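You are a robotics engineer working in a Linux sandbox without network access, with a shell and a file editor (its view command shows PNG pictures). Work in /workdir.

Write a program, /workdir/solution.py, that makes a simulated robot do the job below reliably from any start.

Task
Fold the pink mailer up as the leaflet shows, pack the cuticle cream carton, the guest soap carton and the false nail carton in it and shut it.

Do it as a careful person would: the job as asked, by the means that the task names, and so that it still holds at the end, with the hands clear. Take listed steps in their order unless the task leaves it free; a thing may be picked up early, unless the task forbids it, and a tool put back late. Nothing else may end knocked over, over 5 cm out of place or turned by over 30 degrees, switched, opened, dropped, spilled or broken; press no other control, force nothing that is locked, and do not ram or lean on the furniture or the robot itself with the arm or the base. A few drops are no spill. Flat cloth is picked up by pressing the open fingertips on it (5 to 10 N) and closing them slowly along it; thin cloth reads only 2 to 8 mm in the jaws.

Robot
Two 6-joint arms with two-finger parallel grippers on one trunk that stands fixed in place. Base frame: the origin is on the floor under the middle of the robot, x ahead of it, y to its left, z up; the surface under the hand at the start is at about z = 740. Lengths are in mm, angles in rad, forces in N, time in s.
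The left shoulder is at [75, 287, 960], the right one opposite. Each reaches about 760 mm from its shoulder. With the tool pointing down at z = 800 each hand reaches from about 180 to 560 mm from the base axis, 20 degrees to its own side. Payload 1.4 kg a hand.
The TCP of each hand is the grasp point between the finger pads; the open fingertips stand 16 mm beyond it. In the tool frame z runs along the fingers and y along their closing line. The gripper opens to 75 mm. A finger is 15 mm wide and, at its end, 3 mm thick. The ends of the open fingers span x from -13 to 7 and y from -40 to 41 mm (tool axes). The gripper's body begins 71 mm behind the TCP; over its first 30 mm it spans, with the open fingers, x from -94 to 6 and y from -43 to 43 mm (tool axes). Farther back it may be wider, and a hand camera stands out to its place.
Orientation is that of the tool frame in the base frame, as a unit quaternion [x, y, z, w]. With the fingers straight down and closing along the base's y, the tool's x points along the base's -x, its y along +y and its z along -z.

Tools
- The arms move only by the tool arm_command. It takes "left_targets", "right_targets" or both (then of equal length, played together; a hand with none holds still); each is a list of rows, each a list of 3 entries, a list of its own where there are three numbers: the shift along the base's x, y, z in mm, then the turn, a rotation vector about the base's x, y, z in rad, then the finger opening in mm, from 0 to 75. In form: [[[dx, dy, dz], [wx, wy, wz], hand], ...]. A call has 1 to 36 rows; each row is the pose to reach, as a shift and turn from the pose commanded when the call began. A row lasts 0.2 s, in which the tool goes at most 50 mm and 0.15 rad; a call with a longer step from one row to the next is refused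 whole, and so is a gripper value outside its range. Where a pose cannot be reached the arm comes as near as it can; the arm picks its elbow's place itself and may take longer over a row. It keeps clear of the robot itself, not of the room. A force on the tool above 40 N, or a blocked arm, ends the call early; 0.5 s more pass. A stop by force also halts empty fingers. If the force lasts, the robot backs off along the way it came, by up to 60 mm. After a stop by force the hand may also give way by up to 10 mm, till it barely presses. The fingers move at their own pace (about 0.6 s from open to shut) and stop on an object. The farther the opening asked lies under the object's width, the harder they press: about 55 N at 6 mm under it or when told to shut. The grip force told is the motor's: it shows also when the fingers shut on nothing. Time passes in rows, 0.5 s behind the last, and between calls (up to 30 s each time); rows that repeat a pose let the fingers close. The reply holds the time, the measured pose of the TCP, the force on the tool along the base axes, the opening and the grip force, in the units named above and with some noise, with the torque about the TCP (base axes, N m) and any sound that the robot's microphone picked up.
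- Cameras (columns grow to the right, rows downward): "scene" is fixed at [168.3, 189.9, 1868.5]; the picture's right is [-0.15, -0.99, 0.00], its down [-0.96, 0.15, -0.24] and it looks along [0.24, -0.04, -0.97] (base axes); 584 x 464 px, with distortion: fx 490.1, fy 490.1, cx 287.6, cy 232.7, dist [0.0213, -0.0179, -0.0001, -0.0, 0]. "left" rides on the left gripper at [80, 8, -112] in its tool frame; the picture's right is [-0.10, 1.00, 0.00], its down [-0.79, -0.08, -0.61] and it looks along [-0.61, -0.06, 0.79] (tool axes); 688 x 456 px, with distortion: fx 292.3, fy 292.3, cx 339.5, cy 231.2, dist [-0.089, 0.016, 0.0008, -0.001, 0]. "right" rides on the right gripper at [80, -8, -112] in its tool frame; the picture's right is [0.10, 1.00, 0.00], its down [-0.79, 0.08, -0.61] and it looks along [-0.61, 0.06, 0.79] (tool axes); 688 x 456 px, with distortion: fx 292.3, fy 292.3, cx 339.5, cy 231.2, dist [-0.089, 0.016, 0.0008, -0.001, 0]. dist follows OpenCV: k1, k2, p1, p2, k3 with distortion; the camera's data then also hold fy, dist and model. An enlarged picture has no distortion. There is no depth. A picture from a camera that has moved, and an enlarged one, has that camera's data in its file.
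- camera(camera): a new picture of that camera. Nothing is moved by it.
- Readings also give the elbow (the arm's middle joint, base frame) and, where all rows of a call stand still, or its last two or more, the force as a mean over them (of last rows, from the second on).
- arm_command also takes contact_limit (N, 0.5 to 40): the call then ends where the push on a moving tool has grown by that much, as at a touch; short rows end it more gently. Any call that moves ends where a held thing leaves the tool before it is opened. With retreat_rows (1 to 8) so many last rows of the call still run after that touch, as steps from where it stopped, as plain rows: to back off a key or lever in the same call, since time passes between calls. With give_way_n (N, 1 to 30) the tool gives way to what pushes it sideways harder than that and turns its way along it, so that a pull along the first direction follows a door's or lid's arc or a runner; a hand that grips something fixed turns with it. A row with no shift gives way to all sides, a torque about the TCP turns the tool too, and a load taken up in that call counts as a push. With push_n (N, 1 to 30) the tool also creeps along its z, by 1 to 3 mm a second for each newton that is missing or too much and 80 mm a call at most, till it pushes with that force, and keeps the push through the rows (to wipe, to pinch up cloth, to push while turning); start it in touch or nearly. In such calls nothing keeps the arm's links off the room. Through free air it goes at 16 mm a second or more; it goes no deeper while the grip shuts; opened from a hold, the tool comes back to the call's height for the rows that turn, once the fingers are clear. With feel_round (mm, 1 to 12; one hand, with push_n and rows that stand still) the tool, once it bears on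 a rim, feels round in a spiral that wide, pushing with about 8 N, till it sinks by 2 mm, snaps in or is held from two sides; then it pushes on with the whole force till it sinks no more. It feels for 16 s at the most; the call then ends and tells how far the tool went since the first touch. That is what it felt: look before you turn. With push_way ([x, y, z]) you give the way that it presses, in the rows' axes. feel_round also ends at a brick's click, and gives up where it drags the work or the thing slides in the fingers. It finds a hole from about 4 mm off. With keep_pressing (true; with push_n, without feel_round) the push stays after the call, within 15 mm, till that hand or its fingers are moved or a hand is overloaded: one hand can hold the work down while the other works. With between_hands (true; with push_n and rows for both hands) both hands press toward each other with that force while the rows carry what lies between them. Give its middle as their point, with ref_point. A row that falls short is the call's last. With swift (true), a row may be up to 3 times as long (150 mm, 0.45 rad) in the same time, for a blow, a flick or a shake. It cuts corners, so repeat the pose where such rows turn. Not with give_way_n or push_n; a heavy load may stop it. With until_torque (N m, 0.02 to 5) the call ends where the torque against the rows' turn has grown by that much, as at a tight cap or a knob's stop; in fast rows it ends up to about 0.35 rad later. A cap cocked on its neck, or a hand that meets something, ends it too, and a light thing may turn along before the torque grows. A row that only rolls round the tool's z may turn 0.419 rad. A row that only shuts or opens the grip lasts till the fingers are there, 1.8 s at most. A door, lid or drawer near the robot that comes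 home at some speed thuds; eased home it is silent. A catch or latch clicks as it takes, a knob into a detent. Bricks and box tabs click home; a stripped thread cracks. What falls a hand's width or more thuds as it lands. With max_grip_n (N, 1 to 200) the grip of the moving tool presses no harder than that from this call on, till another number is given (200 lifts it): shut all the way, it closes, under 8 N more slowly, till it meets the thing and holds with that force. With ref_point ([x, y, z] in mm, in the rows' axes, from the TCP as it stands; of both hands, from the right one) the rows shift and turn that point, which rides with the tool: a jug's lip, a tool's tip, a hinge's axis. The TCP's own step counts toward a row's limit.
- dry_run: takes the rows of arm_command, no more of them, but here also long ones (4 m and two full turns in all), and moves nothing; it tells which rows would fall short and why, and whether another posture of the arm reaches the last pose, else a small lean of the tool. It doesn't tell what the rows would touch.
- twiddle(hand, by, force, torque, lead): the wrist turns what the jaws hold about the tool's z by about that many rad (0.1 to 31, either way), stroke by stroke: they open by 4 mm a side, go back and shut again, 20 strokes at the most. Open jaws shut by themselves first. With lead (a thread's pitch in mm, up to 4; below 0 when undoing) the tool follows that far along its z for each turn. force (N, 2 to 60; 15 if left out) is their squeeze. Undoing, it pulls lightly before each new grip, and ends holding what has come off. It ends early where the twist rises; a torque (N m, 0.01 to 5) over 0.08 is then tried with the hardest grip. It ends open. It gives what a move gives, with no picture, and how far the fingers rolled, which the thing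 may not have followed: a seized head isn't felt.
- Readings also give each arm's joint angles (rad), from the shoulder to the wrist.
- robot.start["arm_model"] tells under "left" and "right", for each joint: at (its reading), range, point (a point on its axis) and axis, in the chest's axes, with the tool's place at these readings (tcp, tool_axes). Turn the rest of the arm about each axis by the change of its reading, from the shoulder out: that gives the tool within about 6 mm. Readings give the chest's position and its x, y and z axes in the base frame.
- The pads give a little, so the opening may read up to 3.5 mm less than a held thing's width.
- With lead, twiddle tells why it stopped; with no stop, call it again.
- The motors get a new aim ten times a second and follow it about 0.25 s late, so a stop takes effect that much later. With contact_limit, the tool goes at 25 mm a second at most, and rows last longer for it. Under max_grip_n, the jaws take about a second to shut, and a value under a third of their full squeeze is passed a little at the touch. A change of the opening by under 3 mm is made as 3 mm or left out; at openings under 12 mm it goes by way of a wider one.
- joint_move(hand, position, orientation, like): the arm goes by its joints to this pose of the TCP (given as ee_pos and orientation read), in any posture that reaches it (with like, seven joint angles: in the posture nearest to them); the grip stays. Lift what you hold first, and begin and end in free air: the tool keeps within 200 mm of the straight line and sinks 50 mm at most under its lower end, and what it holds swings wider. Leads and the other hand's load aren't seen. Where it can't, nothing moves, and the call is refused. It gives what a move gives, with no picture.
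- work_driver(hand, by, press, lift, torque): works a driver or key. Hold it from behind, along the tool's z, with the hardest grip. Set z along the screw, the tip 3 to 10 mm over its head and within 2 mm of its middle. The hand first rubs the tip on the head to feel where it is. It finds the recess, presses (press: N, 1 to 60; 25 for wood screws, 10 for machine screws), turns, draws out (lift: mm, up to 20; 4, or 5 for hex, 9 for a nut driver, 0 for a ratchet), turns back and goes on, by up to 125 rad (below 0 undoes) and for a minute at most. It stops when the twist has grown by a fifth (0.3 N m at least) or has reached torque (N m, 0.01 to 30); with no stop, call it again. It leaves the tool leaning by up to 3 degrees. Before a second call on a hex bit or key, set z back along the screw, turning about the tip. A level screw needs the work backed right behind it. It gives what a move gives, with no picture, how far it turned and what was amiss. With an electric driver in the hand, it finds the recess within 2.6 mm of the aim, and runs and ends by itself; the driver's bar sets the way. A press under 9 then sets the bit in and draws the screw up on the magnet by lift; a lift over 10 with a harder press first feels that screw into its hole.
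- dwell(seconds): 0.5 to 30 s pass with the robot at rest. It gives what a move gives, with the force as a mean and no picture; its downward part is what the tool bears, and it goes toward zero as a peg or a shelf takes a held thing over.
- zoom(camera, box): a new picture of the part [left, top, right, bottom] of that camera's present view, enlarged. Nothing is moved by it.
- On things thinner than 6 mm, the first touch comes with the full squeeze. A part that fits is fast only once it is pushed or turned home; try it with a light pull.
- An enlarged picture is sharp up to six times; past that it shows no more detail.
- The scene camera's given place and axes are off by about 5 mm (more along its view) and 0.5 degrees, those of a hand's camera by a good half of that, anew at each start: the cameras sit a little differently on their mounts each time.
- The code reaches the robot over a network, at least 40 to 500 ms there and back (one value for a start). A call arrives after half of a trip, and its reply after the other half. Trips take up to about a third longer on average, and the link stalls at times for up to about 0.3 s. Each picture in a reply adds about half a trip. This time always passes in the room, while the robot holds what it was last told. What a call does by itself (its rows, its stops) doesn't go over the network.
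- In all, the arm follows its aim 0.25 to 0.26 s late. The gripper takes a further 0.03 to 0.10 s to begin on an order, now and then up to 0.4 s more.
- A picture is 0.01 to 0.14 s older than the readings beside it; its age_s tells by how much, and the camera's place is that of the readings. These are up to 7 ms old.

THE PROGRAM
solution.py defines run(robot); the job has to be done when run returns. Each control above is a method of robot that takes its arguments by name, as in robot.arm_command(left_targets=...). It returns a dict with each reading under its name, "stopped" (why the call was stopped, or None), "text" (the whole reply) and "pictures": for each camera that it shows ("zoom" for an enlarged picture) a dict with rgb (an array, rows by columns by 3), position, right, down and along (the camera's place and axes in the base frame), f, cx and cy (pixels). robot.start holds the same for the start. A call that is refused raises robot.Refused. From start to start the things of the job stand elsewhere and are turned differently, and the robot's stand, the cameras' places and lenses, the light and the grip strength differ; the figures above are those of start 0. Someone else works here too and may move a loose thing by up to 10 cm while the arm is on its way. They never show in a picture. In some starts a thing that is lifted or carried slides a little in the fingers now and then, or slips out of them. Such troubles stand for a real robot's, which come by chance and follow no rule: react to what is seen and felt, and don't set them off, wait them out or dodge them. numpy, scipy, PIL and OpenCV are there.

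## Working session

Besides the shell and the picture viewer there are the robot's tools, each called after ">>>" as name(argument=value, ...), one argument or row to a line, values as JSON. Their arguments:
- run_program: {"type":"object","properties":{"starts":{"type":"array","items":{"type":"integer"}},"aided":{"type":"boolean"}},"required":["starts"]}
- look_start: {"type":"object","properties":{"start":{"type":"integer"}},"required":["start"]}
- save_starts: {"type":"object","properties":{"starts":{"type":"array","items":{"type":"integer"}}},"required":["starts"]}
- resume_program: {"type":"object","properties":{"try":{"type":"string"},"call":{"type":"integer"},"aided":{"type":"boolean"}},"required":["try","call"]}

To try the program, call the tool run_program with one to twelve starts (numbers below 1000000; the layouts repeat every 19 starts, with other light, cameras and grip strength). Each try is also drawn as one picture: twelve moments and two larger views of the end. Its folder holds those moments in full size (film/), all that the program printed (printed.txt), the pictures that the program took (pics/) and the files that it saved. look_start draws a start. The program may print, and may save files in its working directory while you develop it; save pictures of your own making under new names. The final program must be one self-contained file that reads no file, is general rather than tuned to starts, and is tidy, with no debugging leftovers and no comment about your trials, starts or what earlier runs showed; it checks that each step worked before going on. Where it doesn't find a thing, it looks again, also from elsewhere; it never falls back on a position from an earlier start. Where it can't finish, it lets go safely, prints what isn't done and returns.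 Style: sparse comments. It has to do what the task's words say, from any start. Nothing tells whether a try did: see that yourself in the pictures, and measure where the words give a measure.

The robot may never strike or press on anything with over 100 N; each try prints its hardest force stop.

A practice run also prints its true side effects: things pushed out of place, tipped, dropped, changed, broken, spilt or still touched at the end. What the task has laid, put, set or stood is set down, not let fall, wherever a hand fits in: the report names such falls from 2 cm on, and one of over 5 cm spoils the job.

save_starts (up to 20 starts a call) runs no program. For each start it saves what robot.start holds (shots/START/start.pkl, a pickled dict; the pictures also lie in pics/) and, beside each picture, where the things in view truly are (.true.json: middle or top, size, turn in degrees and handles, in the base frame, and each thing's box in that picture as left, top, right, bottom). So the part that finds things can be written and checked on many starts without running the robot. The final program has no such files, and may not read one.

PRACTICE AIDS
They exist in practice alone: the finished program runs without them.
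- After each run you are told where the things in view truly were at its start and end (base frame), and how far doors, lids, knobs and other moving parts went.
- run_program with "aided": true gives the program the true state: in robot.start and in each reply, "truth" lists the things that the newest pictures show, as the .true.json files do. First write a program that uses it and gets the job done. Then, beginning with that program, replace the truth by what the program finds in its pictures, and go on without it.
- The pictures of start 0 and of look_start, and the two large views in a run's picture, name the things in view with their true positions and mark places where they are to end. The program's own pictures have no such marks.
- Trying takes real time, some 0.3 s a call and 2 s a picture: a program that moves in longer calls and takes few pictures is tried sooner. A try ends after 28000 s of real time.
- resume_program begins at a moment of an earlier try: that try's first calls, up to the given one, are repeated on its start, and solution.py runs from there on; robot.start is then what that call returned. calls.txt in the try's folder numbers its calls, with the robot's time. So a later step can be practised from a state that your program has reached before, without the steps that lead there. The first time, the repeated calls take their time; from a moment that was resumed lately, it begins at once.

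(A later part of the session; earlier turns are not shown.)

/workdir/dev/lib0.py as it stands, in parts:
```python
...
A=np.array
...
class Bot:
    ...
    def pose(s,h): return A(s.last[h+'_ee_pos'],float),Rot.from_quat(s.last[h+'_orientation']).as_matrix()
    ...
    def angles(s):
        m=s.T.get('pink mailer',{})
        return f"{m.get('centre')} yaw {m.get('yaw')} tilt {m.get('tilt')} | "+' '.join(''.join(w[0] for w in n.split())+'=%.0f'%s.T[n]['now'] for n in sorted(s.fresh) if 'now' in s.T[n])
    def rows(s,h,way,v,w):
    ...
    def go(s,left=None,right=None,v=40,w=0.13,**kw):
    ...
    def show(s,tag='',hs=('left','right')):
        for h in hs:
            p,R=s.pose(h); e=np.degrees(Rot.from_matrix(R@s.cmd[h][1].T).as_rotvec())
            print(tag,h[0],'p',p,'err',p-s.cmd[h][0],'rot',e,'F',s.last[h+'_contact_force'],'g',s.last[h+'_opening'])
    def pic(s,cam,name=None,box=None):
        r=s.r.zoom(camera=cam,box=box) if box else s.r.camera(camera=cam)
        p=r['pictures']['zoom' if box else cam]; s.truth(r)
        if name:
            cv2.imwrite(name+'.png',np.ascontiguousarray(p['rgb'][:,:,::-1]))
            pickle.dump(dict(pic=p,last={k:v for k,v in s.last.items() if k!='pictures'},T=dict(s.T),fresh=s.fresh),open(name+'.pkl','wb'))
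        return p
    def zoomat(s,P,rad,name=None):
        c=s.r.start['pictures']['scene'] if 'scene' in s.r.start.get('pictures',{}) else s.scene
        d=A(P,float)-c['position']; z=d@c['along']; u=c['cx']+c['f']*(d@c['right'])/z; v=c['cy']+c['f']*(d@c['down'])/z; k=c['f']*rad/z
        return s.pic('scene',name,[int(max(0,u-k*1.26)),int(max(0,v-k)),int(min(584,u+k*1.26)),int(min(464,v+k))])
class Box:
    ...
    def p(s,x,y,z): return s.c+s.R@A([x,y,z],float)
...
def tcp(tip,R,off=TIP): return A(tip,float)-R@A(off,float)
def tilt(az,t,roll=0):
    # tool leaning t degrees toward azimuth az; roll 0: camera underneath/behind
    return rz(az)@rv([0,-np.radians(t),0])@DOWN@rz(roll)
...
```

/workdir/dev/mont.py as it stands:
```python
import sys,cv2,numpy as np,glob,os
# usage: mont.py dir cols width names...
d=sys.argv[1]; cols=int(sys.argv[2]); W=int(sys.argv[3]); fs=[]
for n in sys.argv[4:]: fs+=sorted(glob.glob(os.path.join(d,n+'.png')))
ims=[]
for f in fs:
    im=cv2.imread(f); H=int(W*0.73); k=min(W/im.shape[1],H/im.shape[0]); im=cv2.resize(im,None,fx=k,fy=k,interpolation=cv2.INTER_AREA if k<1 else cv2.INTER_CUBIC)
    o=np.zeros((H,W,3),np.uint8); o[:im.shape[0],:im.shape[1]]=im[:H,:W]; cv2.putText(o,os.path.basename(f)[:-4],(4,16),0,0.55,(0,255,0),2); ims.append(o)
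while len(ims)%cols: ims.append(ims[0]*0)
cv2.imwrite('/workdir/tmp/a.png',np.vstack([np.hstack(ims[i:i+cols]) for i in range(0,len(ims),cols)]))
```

```bash
cd /workdir; cat runs/006_start0/printed.txt | head -8; python3 dev/mont.py runs/006_start0 5 360 'a0' 'b*' z1
```

```text
 l p [370.6 452.6 871.6] err [-2.3  0.3 -1.5] rot [0.9 0.2 0.4] F [-2.2, -1.7, 0.3] g 0.0
 r p [371.5 192.8 834.8] err [-4.9 -3.3  1.7] rot [-0.7  1.  -1.2] F [-3.1, -4.5, 0.0] g 0.0
 l p [369.9 452.1 769.4] err [-3.  -0.2  1.3] rot [0.3 0.8 0.3] F [0.2, 0.3, 1.5] g 0.0
 r p [374.5 194.1 772.2] err [-1.9 -2.   4.1] rot [-0.4  0.1 -0.5] F [-0.8, 0.8, 2.7] g 0.0
6 l p [370.9 452.9 759.4] err [-2.   0.6  0.3] rot [0.5 0.5 0.2] F [-0.2, 0.0, 2.5] g 0.0
6 r p [375.1 194.3 769. ] err [-1.3 -1.8  6.9] rot [-0.4  0.1 -0.5] F [-4.6, -6.3, 7.3] g 0.0
0 l p [371.  452.8 755.4] err [-1.9  0.5  2.3] rot [0.5 0.5 0.2] F [-2.4, -1.1, 7.5] g 0.0
0 r p [375.6 195.5 767. ] err [-0.8 -0.6 10.9] rot [-0.1 -0.1 -0.6] F [-5.4, -7.0, 14.7] g 0.0
```

View /workdir/tmp/a.png

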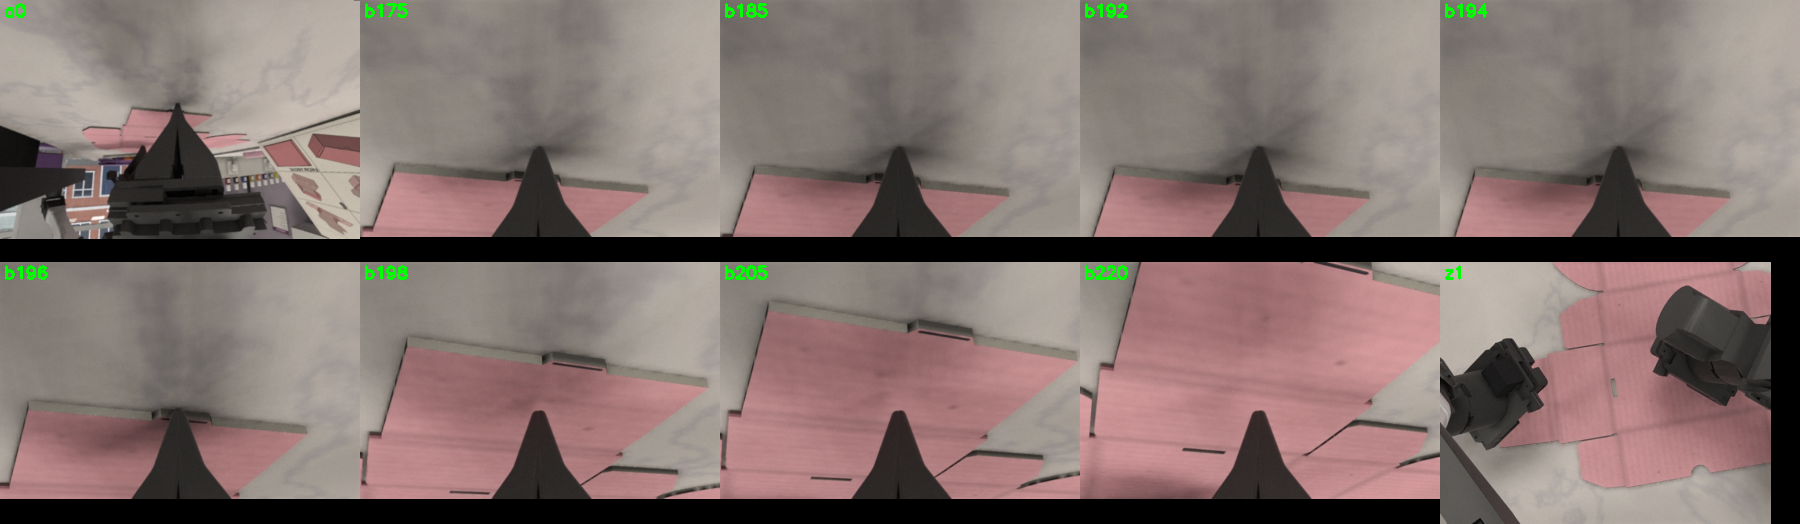

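```bash
cd /workdir
cat >> dev/lib0.py <<'EOF'
def touch(b,goals,step=2.0,n=10,F=3):
    # goals {hand: None}; lower until z error shows contact
    z0={}
    act=set(goals)
    for i in range(n):
        a={h:[(b.cmd[h][0]-[0,0,step],None,None)] for h in act}
        zb={h:b.pose(h)[0][2] for h in act}
        b.go(**a)
        for h in list(act):
            if b.last[h+'_contact_force'][2]>goals[h] and zb[h]-b.pose(h)[0][2]<step*0.6: act.discard(h)
        if not act: break
def tipw(b,h,off): p,R=b.pose(h); return p+R@A(off,float)
EOF
cat > dev/e2.py <<'EOF'
def run(robot):
    b=Bot(robot); m=b.T['pink mailer']; B=Box(m['centre'],m['yaw'])
    Rr=tilt(60,30)
    Rl=tilt(-89,18,-90)
    sg=np.sign(Rl[1,1]); off=A([0,sg*37.5,16])
    b.go(left=[(tcp(B.p(25,232,120),Rl,off),Rl,75)]); 
    b.go(right=[(tcp(B.p(0,0,80),Rr),Rr,0)])
    b.go(left=[(tcp(B.p(25,232,12),Rl,off),Rl,75)],right=[(tcp(B.p(0,0,20),Rr),Rr,0)],v=20)
    touch(b,dict(left=4,right=10)); b.show()
    b.pic('left','a0'); print(b.angles())
    p0=b.cmd['left'][0]; print(tipw(b,'left',off))
    for i,(y,z) in enumerate(((-7,1),(-14,1),(-21,1),(-22,5),(-23,10),(-25,16),(-30,22))):
        b.go(left=[(p0+[0,y,z],Rl,75)],v=3); b.show(str((y,z)),['left'])
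        b.pic('left',f'b{i}',[150,90,350,230] if sg<0 else [330,90,530,230]); print(b.angles())
    b.zoomat(B.p(0,100,0),150,'z1')
EOF
cat dev/lib0.py dev/e2.py > solution.py
```

```text
(no output)
```

>>> run_program(
  starts=[0],
  aided=true,
)

```text
start 0: the program ran to its end; ended at 28 s after 27 calls; force stops 0; side effects: gift is still touched; gift left inner is still touched; picture: runs/007_start0/film.png
truly, at the start (base frame, mm): pink mailer middle [381.0, 204.0, 741.0], turned -89.0 degrees; cuticle cream carton middle [433.0, -132.0, 753.0], turned 134.0 degrees; pink mailer top [385.0, 204.0, 743.0], turned -89.0 degrees; guest soap carton middle [389.0, -173.0, 752.0], turned 134.0 degrees; false nail carton middle [344.0, -216.0, 752.0], turned 134.0 degrees; gift tray middle [389.0, -173.0, 746.0], turned 134.0 degrees; pink mailer right front ear middle [301.0, 95.0, 741.0], turned to -0.0 degrees (shut 90.0, open 0.0); pink mailer right inner wall middle [384.0, 15.0, 741.0], turned to -0.0 degrees (shut 90.0, open 0.0); pink mailer front wall middle [299.0, 202.0, 741.0], turned to 0.0 degrees (shut 90.0, open 0.0); pink mailer right outer wall middle [383.0, 84.0, 741.0], turned to -0.0 degrees (shut 90.0, open 0.0); pink mailer right wall top middle [383.0, 49.0, 741.0], turned to -0.0 degrees (shut 90.0, open 0.0); pink mailer right back ear middle [464.0, 97.0, 741.0], turned to 0.0 degrees (shut 90.0, open 0.0); pink mailer left front ear middle [298.0, 310.0, 741.0], turned to -0.0 degrees (shut 90.0, open 0.0); pink mailer back wall middle [464.0, 205.0, 741.0], turned to -0.0 degrees (shut 90.0, open 0.0); pink mailer left outer wall middle [379.0, 324.0, 741.0], turned to -0.0 degrees (shut 90.0, open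 0.0); pink mailer left wall top middle [379.0, 358.0, 741.0], turned to -0.0 degrees (shut 90.0, open 0.0)
truly, at the end (base frame, mm): pink mailer middle [382.0, 203.0, 741.0], turned -90.0 degrees; cuticle cream carton middle [433.0, -132.0, 753.0], turned 134.0 degrees; pink mailer top [386.0, 203.0, 743.0], turned -90.0 degrees; guest soap carton middle [389.0, -173.0, 752.0], turned 134.0 degrees; false nail carton middle [344.0, -216.0, 752.0], turned 134.0 degrees; pink mailer left inner wall middle [380.0, 391.0, 750.0], turned to 2.5 degrees (shut 90.0, open 0.0); pink mailer left wall top middle [381.0, 357.0, 745.0], turned to 2.7 degrees (shut 90.0, open 0.0); pink mailer left outer wall middle [381.0, 323.0, 743.0], turned to 3.1 degrees (shut 90.0, open 0.0); pink mailer front wall middle [299.0, 202.0, 742.0], turned to 0.0 degrees (shut 90.0, open 0.0); pink mailer back wall middle [465.0, 203.0, 742.0], turned to 0.0 degrees (shut 90.0, open 0.0); pink mailer right outer wall middle [383.0, 83.0, 742.0], turned to 0.0 degrees (shut 90.0, open 0.0); pink mailer left back ear middle [463.0, 311.0, 742.0], turned to 0.0 degrees (shut 90.0, open 0.0); pink mailer right front ear middle [301.0, 94.0, 742.0], turned to 0.0 degrees (shut 90.0, open 0.0); pink mailer right back ear middle [464.0, 96.0, 742.0], turned to 0.0 degrees (shut 90.0, open 0.0); pink mailer left front ear middle [300.0, 310.0, 742.0], turned to 0.0 degrees (shut 90.0, open 0.0); pink mailer left lid wing middle [545.0, 304.0, 742.0], turned to 0.0 degrees (shut 90.0, open 0.0)
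truly, parts that move: pink mailer right front ear turns from 90 (shut) to 0 (open) degrees: -0 at the start, -0 to -0 on the way, 0 at the end; pink mailer right inner wall turns from 90 (shut) to 0 (open) degrees: -0 at the start, -0 to -0 on the way, -0 at the end; pink mailer front wall turns from 90 (shut) to 0 (open) degrees: 0 at the start, 0 to 0 on the way, 0 at the end; pink mailer right outer wall turns from 90 (shut) to 0 (open) degrees: -0 at the start, -0 to -0 on the way, 0 at the end; pink mailer right wall top turns from 90 (shut) to 0 (open) degrees: -0 at the start, -0 to -0 on the way, -0 at the end; pink mailer right back ear turns from 90 (shut) to 0 (open) degrees: 0 at the start, 0 to 0 on the way, 0 at the end; pink mailer left front ear turns from 90 (shut) to 0 (open) degrees: -0 at the start, -0 to -0 on the way, 0 at the end; pink mailer back wall turns from 90 (shut) to 0 (open) degrees: -0 at the start, -0 to -0 on the way, 0 at the end
 l p [401.9 406.4 766.4] err [-0.6  0.7  3.6] rot [0.5 0.5 0.1] F [-3.5, -1.3, 6.0] g 74.9
 r p [375.  194.6 767.7] err [-2.  -2.5  5.8] rot [-0.5  0.3 -0.4] F [-3.6, -4.4, 8.5] g 0.0
[381.0, 204.0, 741.0] yaw -89.0 tilt 0 | bw=0 fw=0 lbe=0 lfe=0 liw=-0 low=0 lwt=-0 rbe=0 rfe=0 row=0 rwt=-0
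[401.1 437.3 739.9]
(-7, 1) l p [401.7 404.7 766.1] err [-0.8  6.   2.3] rot [ 1.6  0.6 -0.5] F [3.2, 4.5, 6.0] g 74.9
[381.0, 204.0, 741.0] yaw -89.0 tilt 0 | bw=0 fw=0 lbe=0 lfe=0 liw=-0 low=0 lwt=-0 rbe=0 rfe=0 row=0 rwt=-0
(-14, 1) l p [401.7 403.3 765. ] err [-0.8 11.6  1.2] rot [ 2.9  0.6 -0.9] F [2.5, 6.7, 8.7] g 74.9
[381.0, 204.0, 741.0] yaw -89.0 tilt 0 | bw=0 fw=0 lbe=0 lfe=0 liw=-0 low=0 lwt=-0 rbe=0 rfe=0 row=0 rwt=-0
(-21, 1) l p [401.  401.7 763.9] err [-1.5 17.   0.1] rot [ 4.7  0.5 -1.2] F [2.7, 7.7, 8.9] g 74.9
[381.0, 204.0, 741.0] yaw -89.0 tilt 0 | bw=0 fw=0 lbe=0 lfe=0 liw=-0 low=0 lwt=-0 rbe=0 rfe=0 row=0 rwt=-0
(-22, 5) l p [403.2 394.5 765.7] err [ 0.7 10.8 -2.1] rot [ 3.2  0.  -0.9] F [0.2, 2.6, 2.2] g 74.9
[381.0, 204.0, 741.0] yaw -89.0 tilt 0 | bw=0 fw=0 lbe=0 lfe=0 liw=-0 low=0 lwt=-0 rbe=0 rfe=0 row=0 rwt=-0
(-23, 10) l p [404.  391.1 768.5] err [ 1.5  8.4 -4.3] rot [ 2.3 -0.3 -0.6] F [3.9, 3.0, -1.7] g 74.9
[381.0, 204.0, 741.0] yaw -89.0 tilt 0 | bw=0 fw=0 lbe=0 lfe=0 liw=0 low=1 lwt=-0 rbe=0 rfe=0 row=0 rwt=-0
(-25, 16) l p [404.4 390.3 774.3] err [ 1.9  9.6 -4.5] rot [ 2.3 -0.4 -0.8] F [0.3, 4.2, -2.6] g 74.9
[381.0, 204.0, 741.0] yaw -89.0 tilt 0 | bw=0 fw=0 lbe=0 lfe=0 liw=1 low=2 lwt=1 rbe=0 rfe=0 row=0 rwt=-0
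(-30, 22) l p [405.8 387.9 779.4] err [ 3.3 12.2 -5.4] rot [ 2.9 -0.6 -1.1] F [0.6, 4.2, -2.0] g 74.9
[382.0, 203.0, 741.0] yaw -90.0 tilt 0 | bw=0 fw=0 lbe=0 lfe=0 liw=2 low=3 lwt=3 rbe=0 rfe=0 row=0 rwt=-0
```

```bash
cd /workdir; python3 dev/mont.py runs/007_start0 5 360 'a0' 'b*' z1
```

```text
(no output)
```

View /workdir/tmp/a.png

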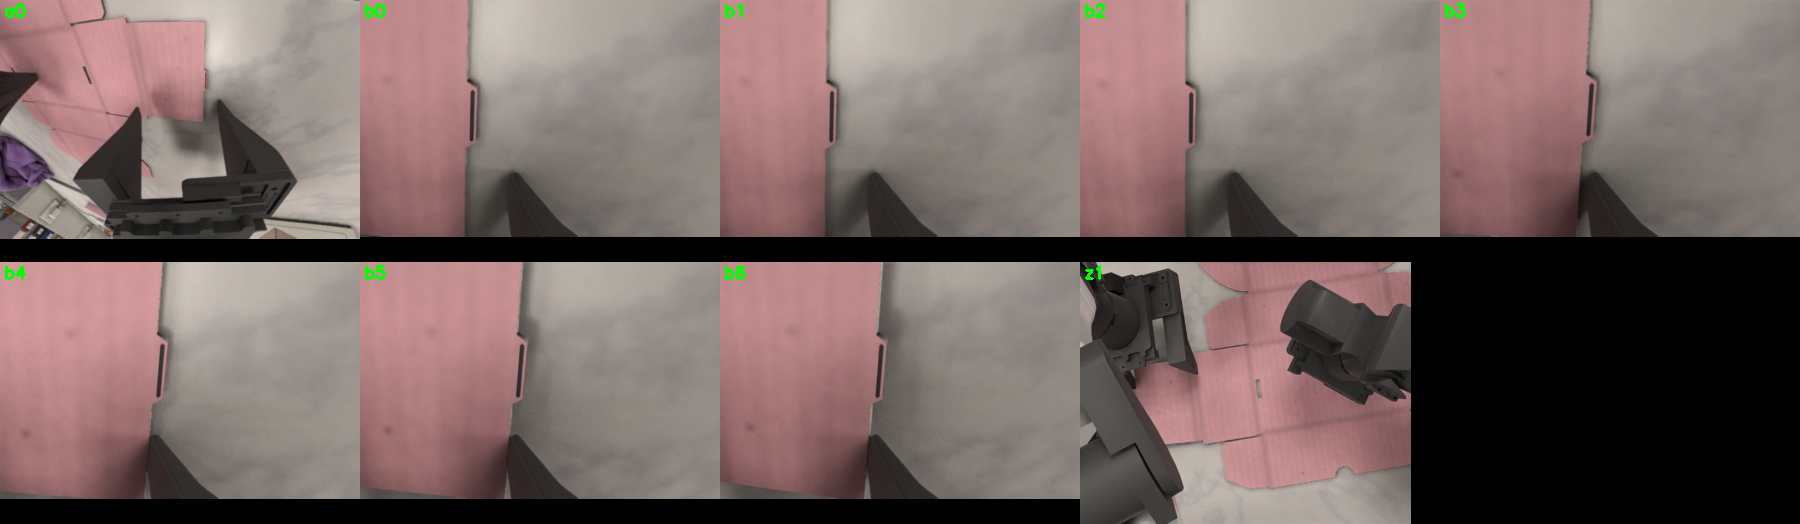

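```bash
cd /workdir
cat > dev/replay.py <<'EOF'
import pickle as _pk, os as _os
class Replay:
    def __init__(s,robot,src=None,n=0):
        s._r=robot; s.Refused=robot.Refused; s._old=[]; s._n=n; s.count=0; s.start=robot.start
        if src:
            with open(f'/workdir/runs/{src}/replies.pkl','rb') as f:
                s.start=_pk.load(f)
                while len(s._old)<n: s._old.append(_pk.load(f))
        s._f=open('replies.pkl','wb'); _pk.dump(dict(s.start),s._f)
    @property
    def live(s): return s.count>=s._n
    def __getattr__(s,name):
        def call(**kw):
            if s.count<s._n:
                nm,k,r=s._old[s.count]
                assert nm==name,(s.count,nm,name)
            else: r=getattr(s._r,name)(**kw); k=kw
            s.count+=1; _pk.dump((name,k,dict(r)),s._f); s._f.flush()
            return r
        return call
import builtins as _b
_log=open('log.txt','w'); _rp=[None]
def print(*a,**k):
    _b.print(f'[{_rp[0].count}]' if _rp[0] else '',*a,file=_log,flush=True)
_run=run
def run(robot):
    _rp[0]=Replay(robot,*RESUME)
    _run(_rp[0])
EOF
cat > dev/mk.sh <<'EOF'
#!/bin/bash
# mk.sh exp [run call]
cd /workdir; cat dev/lib0.py dev/$1.py dev/replay.py > solution.py
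if [ -n "$2" ]; then echo "RESUME=('$2',$3)" >> solution.py; else echo "RESUME=()" >> solution.py; fi
EOF
chmod +x dev/mk.sh
cat > dev/e3.py <<'EOF'
def run(robot):
    b=Bot(robot); m=b.T['pink mailer']; B=Box(m['centre'],m['yaw'])
    Rr=tilt(45,10)
    Rl=tilt(1,18,90)
    sg=-np.sign(Rl[0,1]); off=A([0,sg*37.5,16]); print(Rl,sg)
    y=40
    b.go(left=[(tcp(B.p(-122,y,120),Rl,off),Rl,75)],right=[(tcp(B.p(0,-130,80),Rr),Rr,0)])
    b.go(left=[(tcp(B.p(-122,y,10),Rl,off),Rl,75)],right=[(tcp(B.p(0,-130,14),Rr),Rr,0)],v=20)
    touch(b,dict(left=4,right=10)); b.show()
    b.pic('left','a0'); print(b.angles())
    p0=b.cmd['left'][0]; print(tipw(b,'left',off))
    b.go(left=[(p0+[18,0,1],Rl,75),(p0+[20,0,8],Rl,75)],v=3); b.show()
    def arc(th,r): return tcp(B.p(-51.5-r*np.cos(np.radians(th)),y,3+r*np.sin(np.radians(th))),Rl,off)
    for th,r in ((15,52),(30,52),(45,50),(60,48),(90,48)):
        b.go(left=[(arc(th,r),Rl,75)],v=4); b.show(str(th),['left'])
        b.pic('left',f'b{th}'); print(b.angles())
    for th in (90,110,130,150):
        b.go(left=[(arc(th,48),Rl,75)],v=6); b.show(str(th),['left']);b.pic('left',f'c{th}a'); print(b.angles())
        b.go(left=[(arc(max(th-70,30),50),Rl,75)],v=6); b.pic('left',f'c{th}b'); print('released',b.angles())
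    b.r.dwell(seconds=20); b.pic('left'); print('later',b.angles())
EOF
dev/mk.sh e3
```

```text
(no output)
```

>>> run_program(
  starts=[0],
  aided=true,
)

```text
start 0: the program ran to its end; ended at 69 s after 39 calls; force stops 0; side effects: gift right side is still touched; picture: runs/008_start0/film.png
truly, at the start (base frame, mm): pink mailer middle [381.0, 204.0, 741.0], turned -89.0 degrees; cuticle cream carton middle [433.0, -132.0, 753.0], turned 134.0 degrees; pink mailer top [385.0, 204.0, 743.0], turned -89.0 degrees; guest soap carton middle [389.0, -173.0, 752.0], turned 134.0 degrees; false nail carton middle [344.0, -216.0, 752.0], turned 134.0 degrees; gift tray middle [389.0, -173.0, 746.0], turned 134.0 degrees; pink mailer right front ear middle [301.0, 95.0, 741.0], turned to -0.0 degrees (shut 90.0, open 0.0); pink mailer right inner wall middle [384.0, 15.0, 741.0], turned to -0.0 degrees (shut 90.0, open 0.0); pink mailer front wall middle [299.0, 202.0, 741.0], turned to 0.0 degrees (shut 90.0, open 0.0); pink mailer right outer wall middle [383.0, 84.0, 741.0], turned to -0.0 degrees (shut 90.0, open 0.0); pink mailer right wall top middle [383.0, 49.0, 741.0], turned to -0.0 degrees (shut 90.0, open 0.0); pink mailer right back ear middle [464.0, 97.0, 741.0], turned to 0.0 degrees (shut 90.0, open 0.0); pink mailer left front ear middle [298.0, 310.0, 741.0], turned to -0.0 degrees (shut 90.0, open 0.0); pink mailer back wall middle [464.0, 205.0, 741.0], turned to -0.0 degrees (shut 90.0, open 0.0); pink mailer left outer wall middle [379.0, 324.0, 741.0], turned to -0.0 degrees (shut 90.0, open 0.0); pink mailer left wall top middle [379.0, 358.0, 741.0], turned to -0.0 degrees (shut 90.0, open 0.0)
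truly, at the end (base frame, mm): pink mailer middle [384.0, 204.0, 741.0], turned -90.0 degrees; cuticle cream carton middle [433.0, -132.0, 753.0], turned 134.0 degrees; pink mailer top [388.0, 204.0, 743.0], turned -90.0 degrees; guest soap carton middle [389.0, -173.0, 752.0], turned 134.0 degrees; false nail carton middle [344.0, -216.0, 752.0], turned 134.0 degrees; pink mailer right wall top middle [384.0, 49.0, 741.0], turned to 0.2 degrees (shut 90.0, open 0.0); pink mailer right outer wall middle [384.0, 84.0, 741.0], turned to -0.0 degrees (shut 90.0, open 0.0); pink mailer right inner wall middle [384.0, 15.0, 742.0], turned to -0.0 degrees (shut 90.0, open 0.0); pink mailer right back ear middle [465.0, 96.0, 742.0], turned to 0.0 degrees (shut 90.0, open 0.0); pink mailer right front ear middle [302.0, 96.0, 742.0], turned to 0.0 degrees (shut 90.0, open 0.0); pink mailer front wall middle [301.0, 204.0, 741.0], turned to -0.0 degrees (shut 90.0, open 0.0); pink mailer left front ear middle [302.0, 311.0, 742.0], turned to 0.0 degrees (shut 90.0, open 0.0); pink mailer left outer wall middle [384.0, 324.0, 741.0], turned to -0.0 degrees (shut 90.0, open 0.0); pink mailer left wall top middle [384.0, 359.0, 741.0], turned to 0.0 degrees (shut 90.0, open 0.0); pink mailer back wall middle [467.0, 204.0, 741.0], turned to -0.0 degrees (shut 90.0, open 0.0); pink mailer left back ear middle [466.0, 311.0, 742.0], turned to 0.0 degrees (shut 90.0, open 0.0)
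truly, parts that move: pink mailer right front ear turns from 90 (shut) to 0 (open) degrees: -0 at the start, -0 to -0 on the way, 0 at the end; pink mailer right inner wall turns from 90 (shut) to 0 (open) degrees: -0 at the start, -0 to -0 on the way, -0 at the end; pink mailer front wall turns from 90 (shut) to 0 (open) degrees: 0 at the start, 0 to 0 on the way, -0 at the end; pink mailer right outer wall turns from 90 (shut) to 0 (open) degrees: -0 at the start, -0 to -0 on the way, -0 at the end; pink mailer right wall top turns from 90 (shut) to 0 (open) degrees: -0 at the start, -0 to 0.2 on the way, 0.2 at the end; pink mailer right back ear turns from 90 (shut) to 0 (open) degrees: 0 at the start, 0 to 0 on the way, 0 at the end; pink mailer left front ear turns from 90 (shut) to 0 (open) degrees: -0 at the start, -0 to -0 on the way, 0 at the end; pink mailer back wall turns from 90 (shut) to 0 (open) degrees: -0 at the start, -0 to -0 on the way, -0 at the end
```

```bash
cd /workdir; sed 's/ l[fb]e=-*0//g;s/ r[fb]e=-*0//g;s/ [lr][a-z][wt]=-*0//g' runs/008_start0/log.txt; python3 dev/mont.py runs/008_start0 5 360 'a0' 'b*' 'c9*' 'c1*'
```

```text
[0] [[-0.   1.   0.3]
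 [ 1.   0.   0. ]
 [-0.   0.3 -1. ]] -1.0
[1]    !! ['right hand out of reach, approached as far as the arm can: row 5 (row 5: the arm would meet the other arm; short by 39.0 mm and 0.122 rad)']
[1]    STOP None
[9]  l p [292.9 245.3 768.4] err [3.9 2.9 1.6] rot [ 0.  -0.4 -1. ] F [-3.3, -2.1, 21.8] g 74.9
[9]  r p [382.   72.9 760.5] err [0.7 0.8 4.7] rot [ 0.1 -0.2  0.4] F [1.6, 1.0, 10.5] g 0.0
[10] [381.0, 204.0, 741.0] yaw -89.0 tilt 0 | bw=-0 fw=-0
[10] [262.4 245.3 741.4]
[11]  l p [304.2 245.  770.9] err [-4.8  2.6 -3.9] rot [-0.4  1.7 -0.7] F [-0.8, -0.4, -2.5] g 74.9
[11]  r p [382.1  72.7 760.5] err [0.8 0.6 4.7] rot [ 0.1 -0.2  0.5] F [1.2, 0.0, 10.1] g 0.0
[12] 15 l p [314.3 241.8 781.1] err [ 5.  -1.  -2.2] rot [-1.2 -0.7 -1.1] F [0.2, -2.0, -3.1] g 74.9
[13] [384.0, 204.0, 742.0] yaw -90.0 tilt 0 | bw=-0 fw=-0
[14] 30 l p [320.2 241.7 793.8] err [ 5.7 -1.1 -2. ] rot [-1.1 -0.7 -1. ] F [0.5, -1.8, -2.4] g 74.9
[15] [384.0, 204.0, 742.0] yaw -90.0 tilt 0 | bw=-0 fw=-0
[16] 45 l p [330.8 242.  803.4] err [ 6.6 -1.  -1.8] rot [-1.  -1.1 -0.9] F [-1.3, -1.3, -2.0] g 74.9
[17] [384.0, 204.0, 742.0] yaw -90.0 tilt 0 | bw=-0 fw=-0
[18] 60 l p [343.  243.2 810.7] err [ 7.5 -0.  -0.7] rot [-0.8 -1.3 -0.8] F [-2.5, 0.6, 1.2] g 74.9
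[19] [384.0, 204.0, 742.0] yaw -90.0 tilt 0 | bw=-0 fw=-0
[20] 90 l p [367.  243.9 818. ] err [7.5 0.3 0.2] rot [-0.8 -1.4 -0.8] F [-3.6, -0.3, 0.7] g 74.9
[21] [384.0, 204.0, 742.0] yaw -90.0 tilt 0 | bw=-0 fw=-0
[22] 90 l p [366.7 244.  818.1] err [7.2 0.4 0.3] rot [-0.7 -1.2 -0.8] F [-2.7, 0.5, 0.3] g 74.9
[23] [384.0, 204.0, 742.0] yaw -90.0 tilt 0 | bw=-0 fw=-0
[25] released [384.0, 204.0, 741.0] yaw -90.0 tilt 0 | bw=-0 fw=-0
[26] 110 l p [381.7 244.5 815.9] err [5.8 0.6 1. ] rot [-0.7 -1.4 -0.8] F [-2.8, 0.6, 1.1] g 74.9
[27] [384.0, 204.0, 741.0] yaw -90.0 tilt 0 | bw=-0 fw=-0
[29] released [384.0, 204.0, 741.0] yaw -90.0 tilt 0 | bw=-0 fw=-0
[30]    !! ['left hand out of reach, approached as far as the arm can: row 11 (row 11: the arm would meet the other arm; short by 4.0 mm and 0.0 rad)']
[30]    STOP None
[30] 130 l p [387.9 244.2 807.4] err [0. 0. 0.] rot [0. 0. 0.] F [-2.3, 1.2, 1.0] g 74.9
[31] [384.0, 204.0, 741.0] yaw -90.0 tilt 0 | bw=-0 fw=-0
[33] released [384.0, 204.0, 741.0] yaw -90.0 tilt 0 | bw=-0 fw=-0
[34]    !! ['left hand out of reach, approached as far as the arm can: row 9 (row 9: the arm would meet the other arm; short by 8.0 mm and 0.0 rad)']
[34]    STOP None
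[34] 150 l p [371.8 245.5 799.3] err [0. 0. 0.] rot [0. 0. 0.] F [-2.9, 0.9, 2.1] g 74.9
[35] [384.0, 204.0, 741.0] yaw -90.0 tilt 0 | bw=-0 fw=-0
[37] released [384.0, 204.0, 741.0] yaw -90.0 tilt 0 | bw=-0 fw=-0
[39] later [384.0, 204.0, 741.0] yaw -90.0 tilt 0 | bw=-0 fw=-0
```

View /workdir/tmp/a.png

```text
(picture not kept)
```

```bash
cd /workdir
python3 - <<'EOF'
s=open('dev/lib0.py').read()
s=s.replace("""if 'now' in s.T[n])""","""if abs(s.T[n].get('now',0))>=0.5)""")
open('dev/lib0.py','w').write(s)
EOF
cat > dev/e3.py <<'EOF'
def run(robot):
    b=Bot(robot); m=b.T['pink mailer']; B=Box(m['centre'],m['yaw'])
    Rr=tilt(65,30)
    Rl=tilt(-89,18,-90)
    sg=np.sign(Rl[1,1]); off=A([0,sg*37.5,16])
    x=22
    b.go(left=[(tcp(B.p(x,230,120),Rl,off),Rl,75)]); 
    b.go(right=[(tcp(B.p(x-5,-75,80),Rr),Rr,0)])
    b.go(left=[(tcp(B.p(x,230,12),Rl,off),Rl,75)],right=[(tcp(B.p(x-5,-75,20),Rr),Rr,0)],v=20)
    touch(b,dict(left=4,right=10)); b.show()
    p0=b.cmd['left'][0]; print(tipw(b,'left',off))
    b.go(left=[(p0+[0,-20,1],Rl,75),(p0+[0,-22,5],Rl,75),(p0+[0,-23,10],Rl,75),(p0+[0,-25,16],Rl,75)],v=2); b.show('',['left'])
    b.pic('left','a1'); print(b.angles())
    def arc(th,r): return tcp(B.p(x,88.3+r*np.cos(np.radians(th)),3+r*np.sin(np.radians(th))),Rl,off)
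    for th,r in ((12,116),(20,114),(30,112),(40,108),(50,100),(60,90)):
        b.go(left=[(arc(th,r),Rl,75)],v=4); b.show(str(th),['left'])
        b.pic('left',f'b{th}'); print(b.angles())
    for th in (75,90):
        b.go(left=[(arc(th,80),Rl,75)],v=6); b.show(str(th),['left']);b.pic('left',f'c{th}a'); print(b.angles())
        b.go(left=[(arc(20,100),Rl,75)],v=6); b.pic('left',f'c{th}b'); print('released',b.angles())
    b.r.dwell(seconds=20); b.pic('left'); print('later',b.angles())
EOF
dev/mk.sh e3
```

```text
(no output)
```

>>> run_program(
  starts=[0],
  aided=true,
)

```text
start 0: the program ran to its end; ended at 71 s after 35 calls; force stops 0; side effects: gift right side is still touched; picture: runs/009_start0/film.png
truly, at the start (base frame, mm): pink mailer middle [381.0, 204.0, 741.0], turned -89.0 degrees; cuticle cream carton middle [433.0, -132.0, 753.0], turned 134.0 degrees; pink mailer top [385.0, 204.0, 743.0], turned -89.0 degrees; guest soap carton middle [389.0, -173.0, 752.0], turned 134.0 degrees; false nail carton middle [344.0, -216.0, 752.0], turned 134.0 degrees; gift tray middle [389.0, -173.0, 746.0], turned 134.0 degrees; pink mailer right front ear middle [301.0, 95.0, 741.0], turned to -0.0 degrees (shut 90.0, open 0.0); pink mailer right inner wall middle [384.0, 15.0, 741.0], turned to -0.0 degrees (shut 90.0, open 0.0); pink mailer front wall middle [299.0, 202.0, 741.0], turned to 0.0 degrees (shut 90.0, open 0.0); pink mailer right outer wall middle [383.0, 84.0, 741.0], turned to -0.0 degrees (shut 90.0, open 0.0); pink mailer right wall top middle [383.0, 49.0, 741.0], turned to -0.0 degrees (shut 90.0, open 0.0); pink mailer right back ear middle [464.0, 97.0, 741.0], turned to 0.0 degrees (shut 90.0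, open 0.0); pink mailer left front ear middle [298.0, 310.0, 741.0], turned to -0.0 degrees (shut 90.0, open 0.0); pink mailer back wall middle [464.0, 205.0, 741.0], turned to -0.0 degrees (shut 90.0, open 0.0); pink mailer left outer wall middle [379.0, 324.0, 741.0], turned to -0.0 degrees (shut 90.0, open 0.0); pink mailer left wall top middle [379.0, 358.0, 741.0], turned to -0.0 degrees (shut 90.0, open 0.0)
truly, at the end (base frame, mm): pink mailer middle [383.0, 207.0, 742.0], turned -89.0 degrees; cuticle cream carton middle [433.0, -132.0, 753.0], turned 134.0 degrees; pink mailer top [387.0, 207.0, 743.0], turned -89.0 degrees; guest soap carton middle [389.0, -173.0, 752.0], turned 134.0 degrees; false nail carton middle [344.0, -216.0, 752.0], turned 134.0 degrees; pink mailer right outer wall middle [386.0, 87.0, 741.0], turned to 0.0 degrees (shut 90.0, open 0.0); pink mailer right wall top middle [386.0, 52.0, 741.0], turned to 0.0 degrees (shut 90.0, open 0.0); pink mailer left wall top middle [380.0, 362.0, 742.0], turned to 8.5 degrees (shut 90.0, open 0.0); pink mailer right back ear middle [467.0, 101.0, 742.0], turned to 0.1 degrees (shut 90.0, open 0.0); pink mailer left outer wall middle [381.0, 327.0, 742.0], turned to -0.2 degrees (shut 90.0, open 0.0); pink mailer left inner wall middle [380.0, 395.0, 746.0], turned to -1.6 degrees (shut 90.0, open 0.0); pink mailer right inner wall middle [387.0, 18.0, 742.0], turned to -0.0 degrees (shut 90.0, open 0.0); pink mailer left back ear middle [463.0, 316.0, 742.0], turned to -0.0 degrees (shut 90.0, open 0.0); pink mailer right front ear middle [304.0, 98.0, 742.0], turned to 0.1 degrees (shut 90.0, open 0.0); pink mailer back wall middle [466.0, 208.0, 742.0], turned to 0.0 degrees (shut 90.0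, open 0.0); pink mailer left front ear middle [300.0, 313.0, 742.0], turned to -0.0 degrees (shut 90.0, open 0.0)
truly, parts that move: pink mailer right front ear turns from 90 (shut) to 0 (open) degrees: -0 at the start, -0 to 0.1 on the way, 0.1 at the end; pink mailer right inner wall turns from 90 (shut) to 0 (open) degrees: -0 at the start, -0 to -0 on the way, -0 at the end; pink mailer front wall turns from 90 (shut) to 0 (open) degrees: 0 at the start, 0 to 0 on the way, 0 at the end; pink mailer right outer wall turns from 90 (shut) to 0 (open) degrees: -0 at the start, -0 to 0.1 on the way, 0 at the end; pink mailer right wall top turns from 90 (shut) to 0 (open) degrees: -0 at the start, -0 to -0 on the way, 0 at the end; pink mailer right back ear turns from 90 (shut) to 0 (open) degrees: 0 at the start, 0 to 0.1 on the way, 0.1 at the end; pink mailer left front ear turns from 90 (shut) to 0 (open) degrees: -0 at the start, -0 to -0 on the way, -0 at the end; pink mailer back wall turns from 90 (shut) to 0 (open) degrees: -0 at the start, -0 to -0 on the way, 0 at the end
```

```bash
cd /workdir; R=$(ls -d runs/* | tail -1); cat $R/log.txt; python3 dev/mont.py $R 4 360 'a*' 'b*' 'c*'
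```

```text
[11]  l p [398.4 404.7 766.1] err [-1.1  1.1  3.3] rot [0.4 0.4 0.3] F [-3.1, -1.4, 6.2] g 74.9
[11]  r p [394.5 120.4 765.1] err [-1.4 -1.7  7.2] rot [-0.3  0.4 -0.3] F [-6.4, -7.9, 13.8] g 0.0
[11] [397.5 435.6 739.5]
[12]  l p [400.  390.2 774.2] err [ 0.5 11.6 -4.6] rot [ 2.8 -0.4 -0.9] F [4.2, 4.4, -1.5] g 74.9
[13] [382.0, 204.0, 742.0] yaw -89.0 tilt 0 | liw=1 low=2 lwt=1
[14] 12 l p [400.3 387.5 788.4] err [ 0.3 12.1 -5.5] rot [ 3.2 -0.3 -1.2] F [2.0, 6.6, -0.5] g 74.9
[15] [382.0, 204.0, 741.0] yaw -89.0 tilt 0 | liw=6 low=4 lwt=6
[16] 20 l p [400.6 382.5 804.1] err [ 0.5 13.4 -4.7] rot [ 3.3 -0.3 -1.1] F [1.6, 4.8, -1.2] g 74.9
[17] [382.0, 204.0, 741.0] yaw -89.0 tilt 0 | liw=10 low=7 lwt=11
[18] 30 l p [400.6 371.2 822.3] err [ 0.3 12.3 -3.5] rot [ 3.3 -0.2 -1.1] F [2.7, 5.2, -0.7] g 74.9
[19] [382.0, 204.0, 741.0] yaw -89.0 tilt 0 | liw=15 low=9 lwt=20
[20] 40 l p [402.  347.3 836.6] err [ 1.5  2.6 -2.6] rot [ 0.5 -0.2 -0.3] F [3.5, 1.6, -1.5] g 74.9
[21] [382.0, 204.0, 742.0] yaw -89.0 tilt 0 | liw=-2 lwt=8
[22] 50 l p [402.  328.2 845. ] err [ 1.1  2.  -1.4] rot [ 0.4 -0.1 -0.4] F [3.8, 0.7, -0.1] g 74.9
[23] [382.0, 204.0, 742.0] yaw -89.0 tilt 0 | liw=-2 lwt=8
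[24] 60 l p [400.  308.5 846. ] err [-1.2  1.6 -1.7] rot [ 0.4  0.5 -0.3] F [3.9, 1.1, -1.2] g 74.9
[25] [382.0, 205.0, 742.0] yaw -89.0 tilt 0 | liw=-2 lwt=8
[26] 75 l p [399.8 284.  846.5] err [-1.8  1.3 -0.6] rot [ 0.4  0.6 -0.3] F [4.4, 1.1, -0.7] g 74.9
[27] [382.0, 205.0, 742.0] yaw -89.0 tilt 0 | lwt=8
[29] released [382.0, 205.0, 742.0] yaw -89.0 tilt 0 | liw=-2 lwt=8
[30] 90 l p [401.2 264.2 847.3] err [-0.8  2.2 -2.5] rot [ 0.4 -0.  -0.4] F [1.5, 1.4, -1.5] g 74.9
[31] [382.0, 205.0, 742.0] yaw -89.0 tilt 0 | lwt=8
[33] released [382.0, 206.0, 742.0] yaw -89.0 tilt 0 | liw=-2 lwt=8
[35] later [383.0, 207.0, 742.0] yaw -89.0 tilt 0 | liw=-2 lwt=8
```

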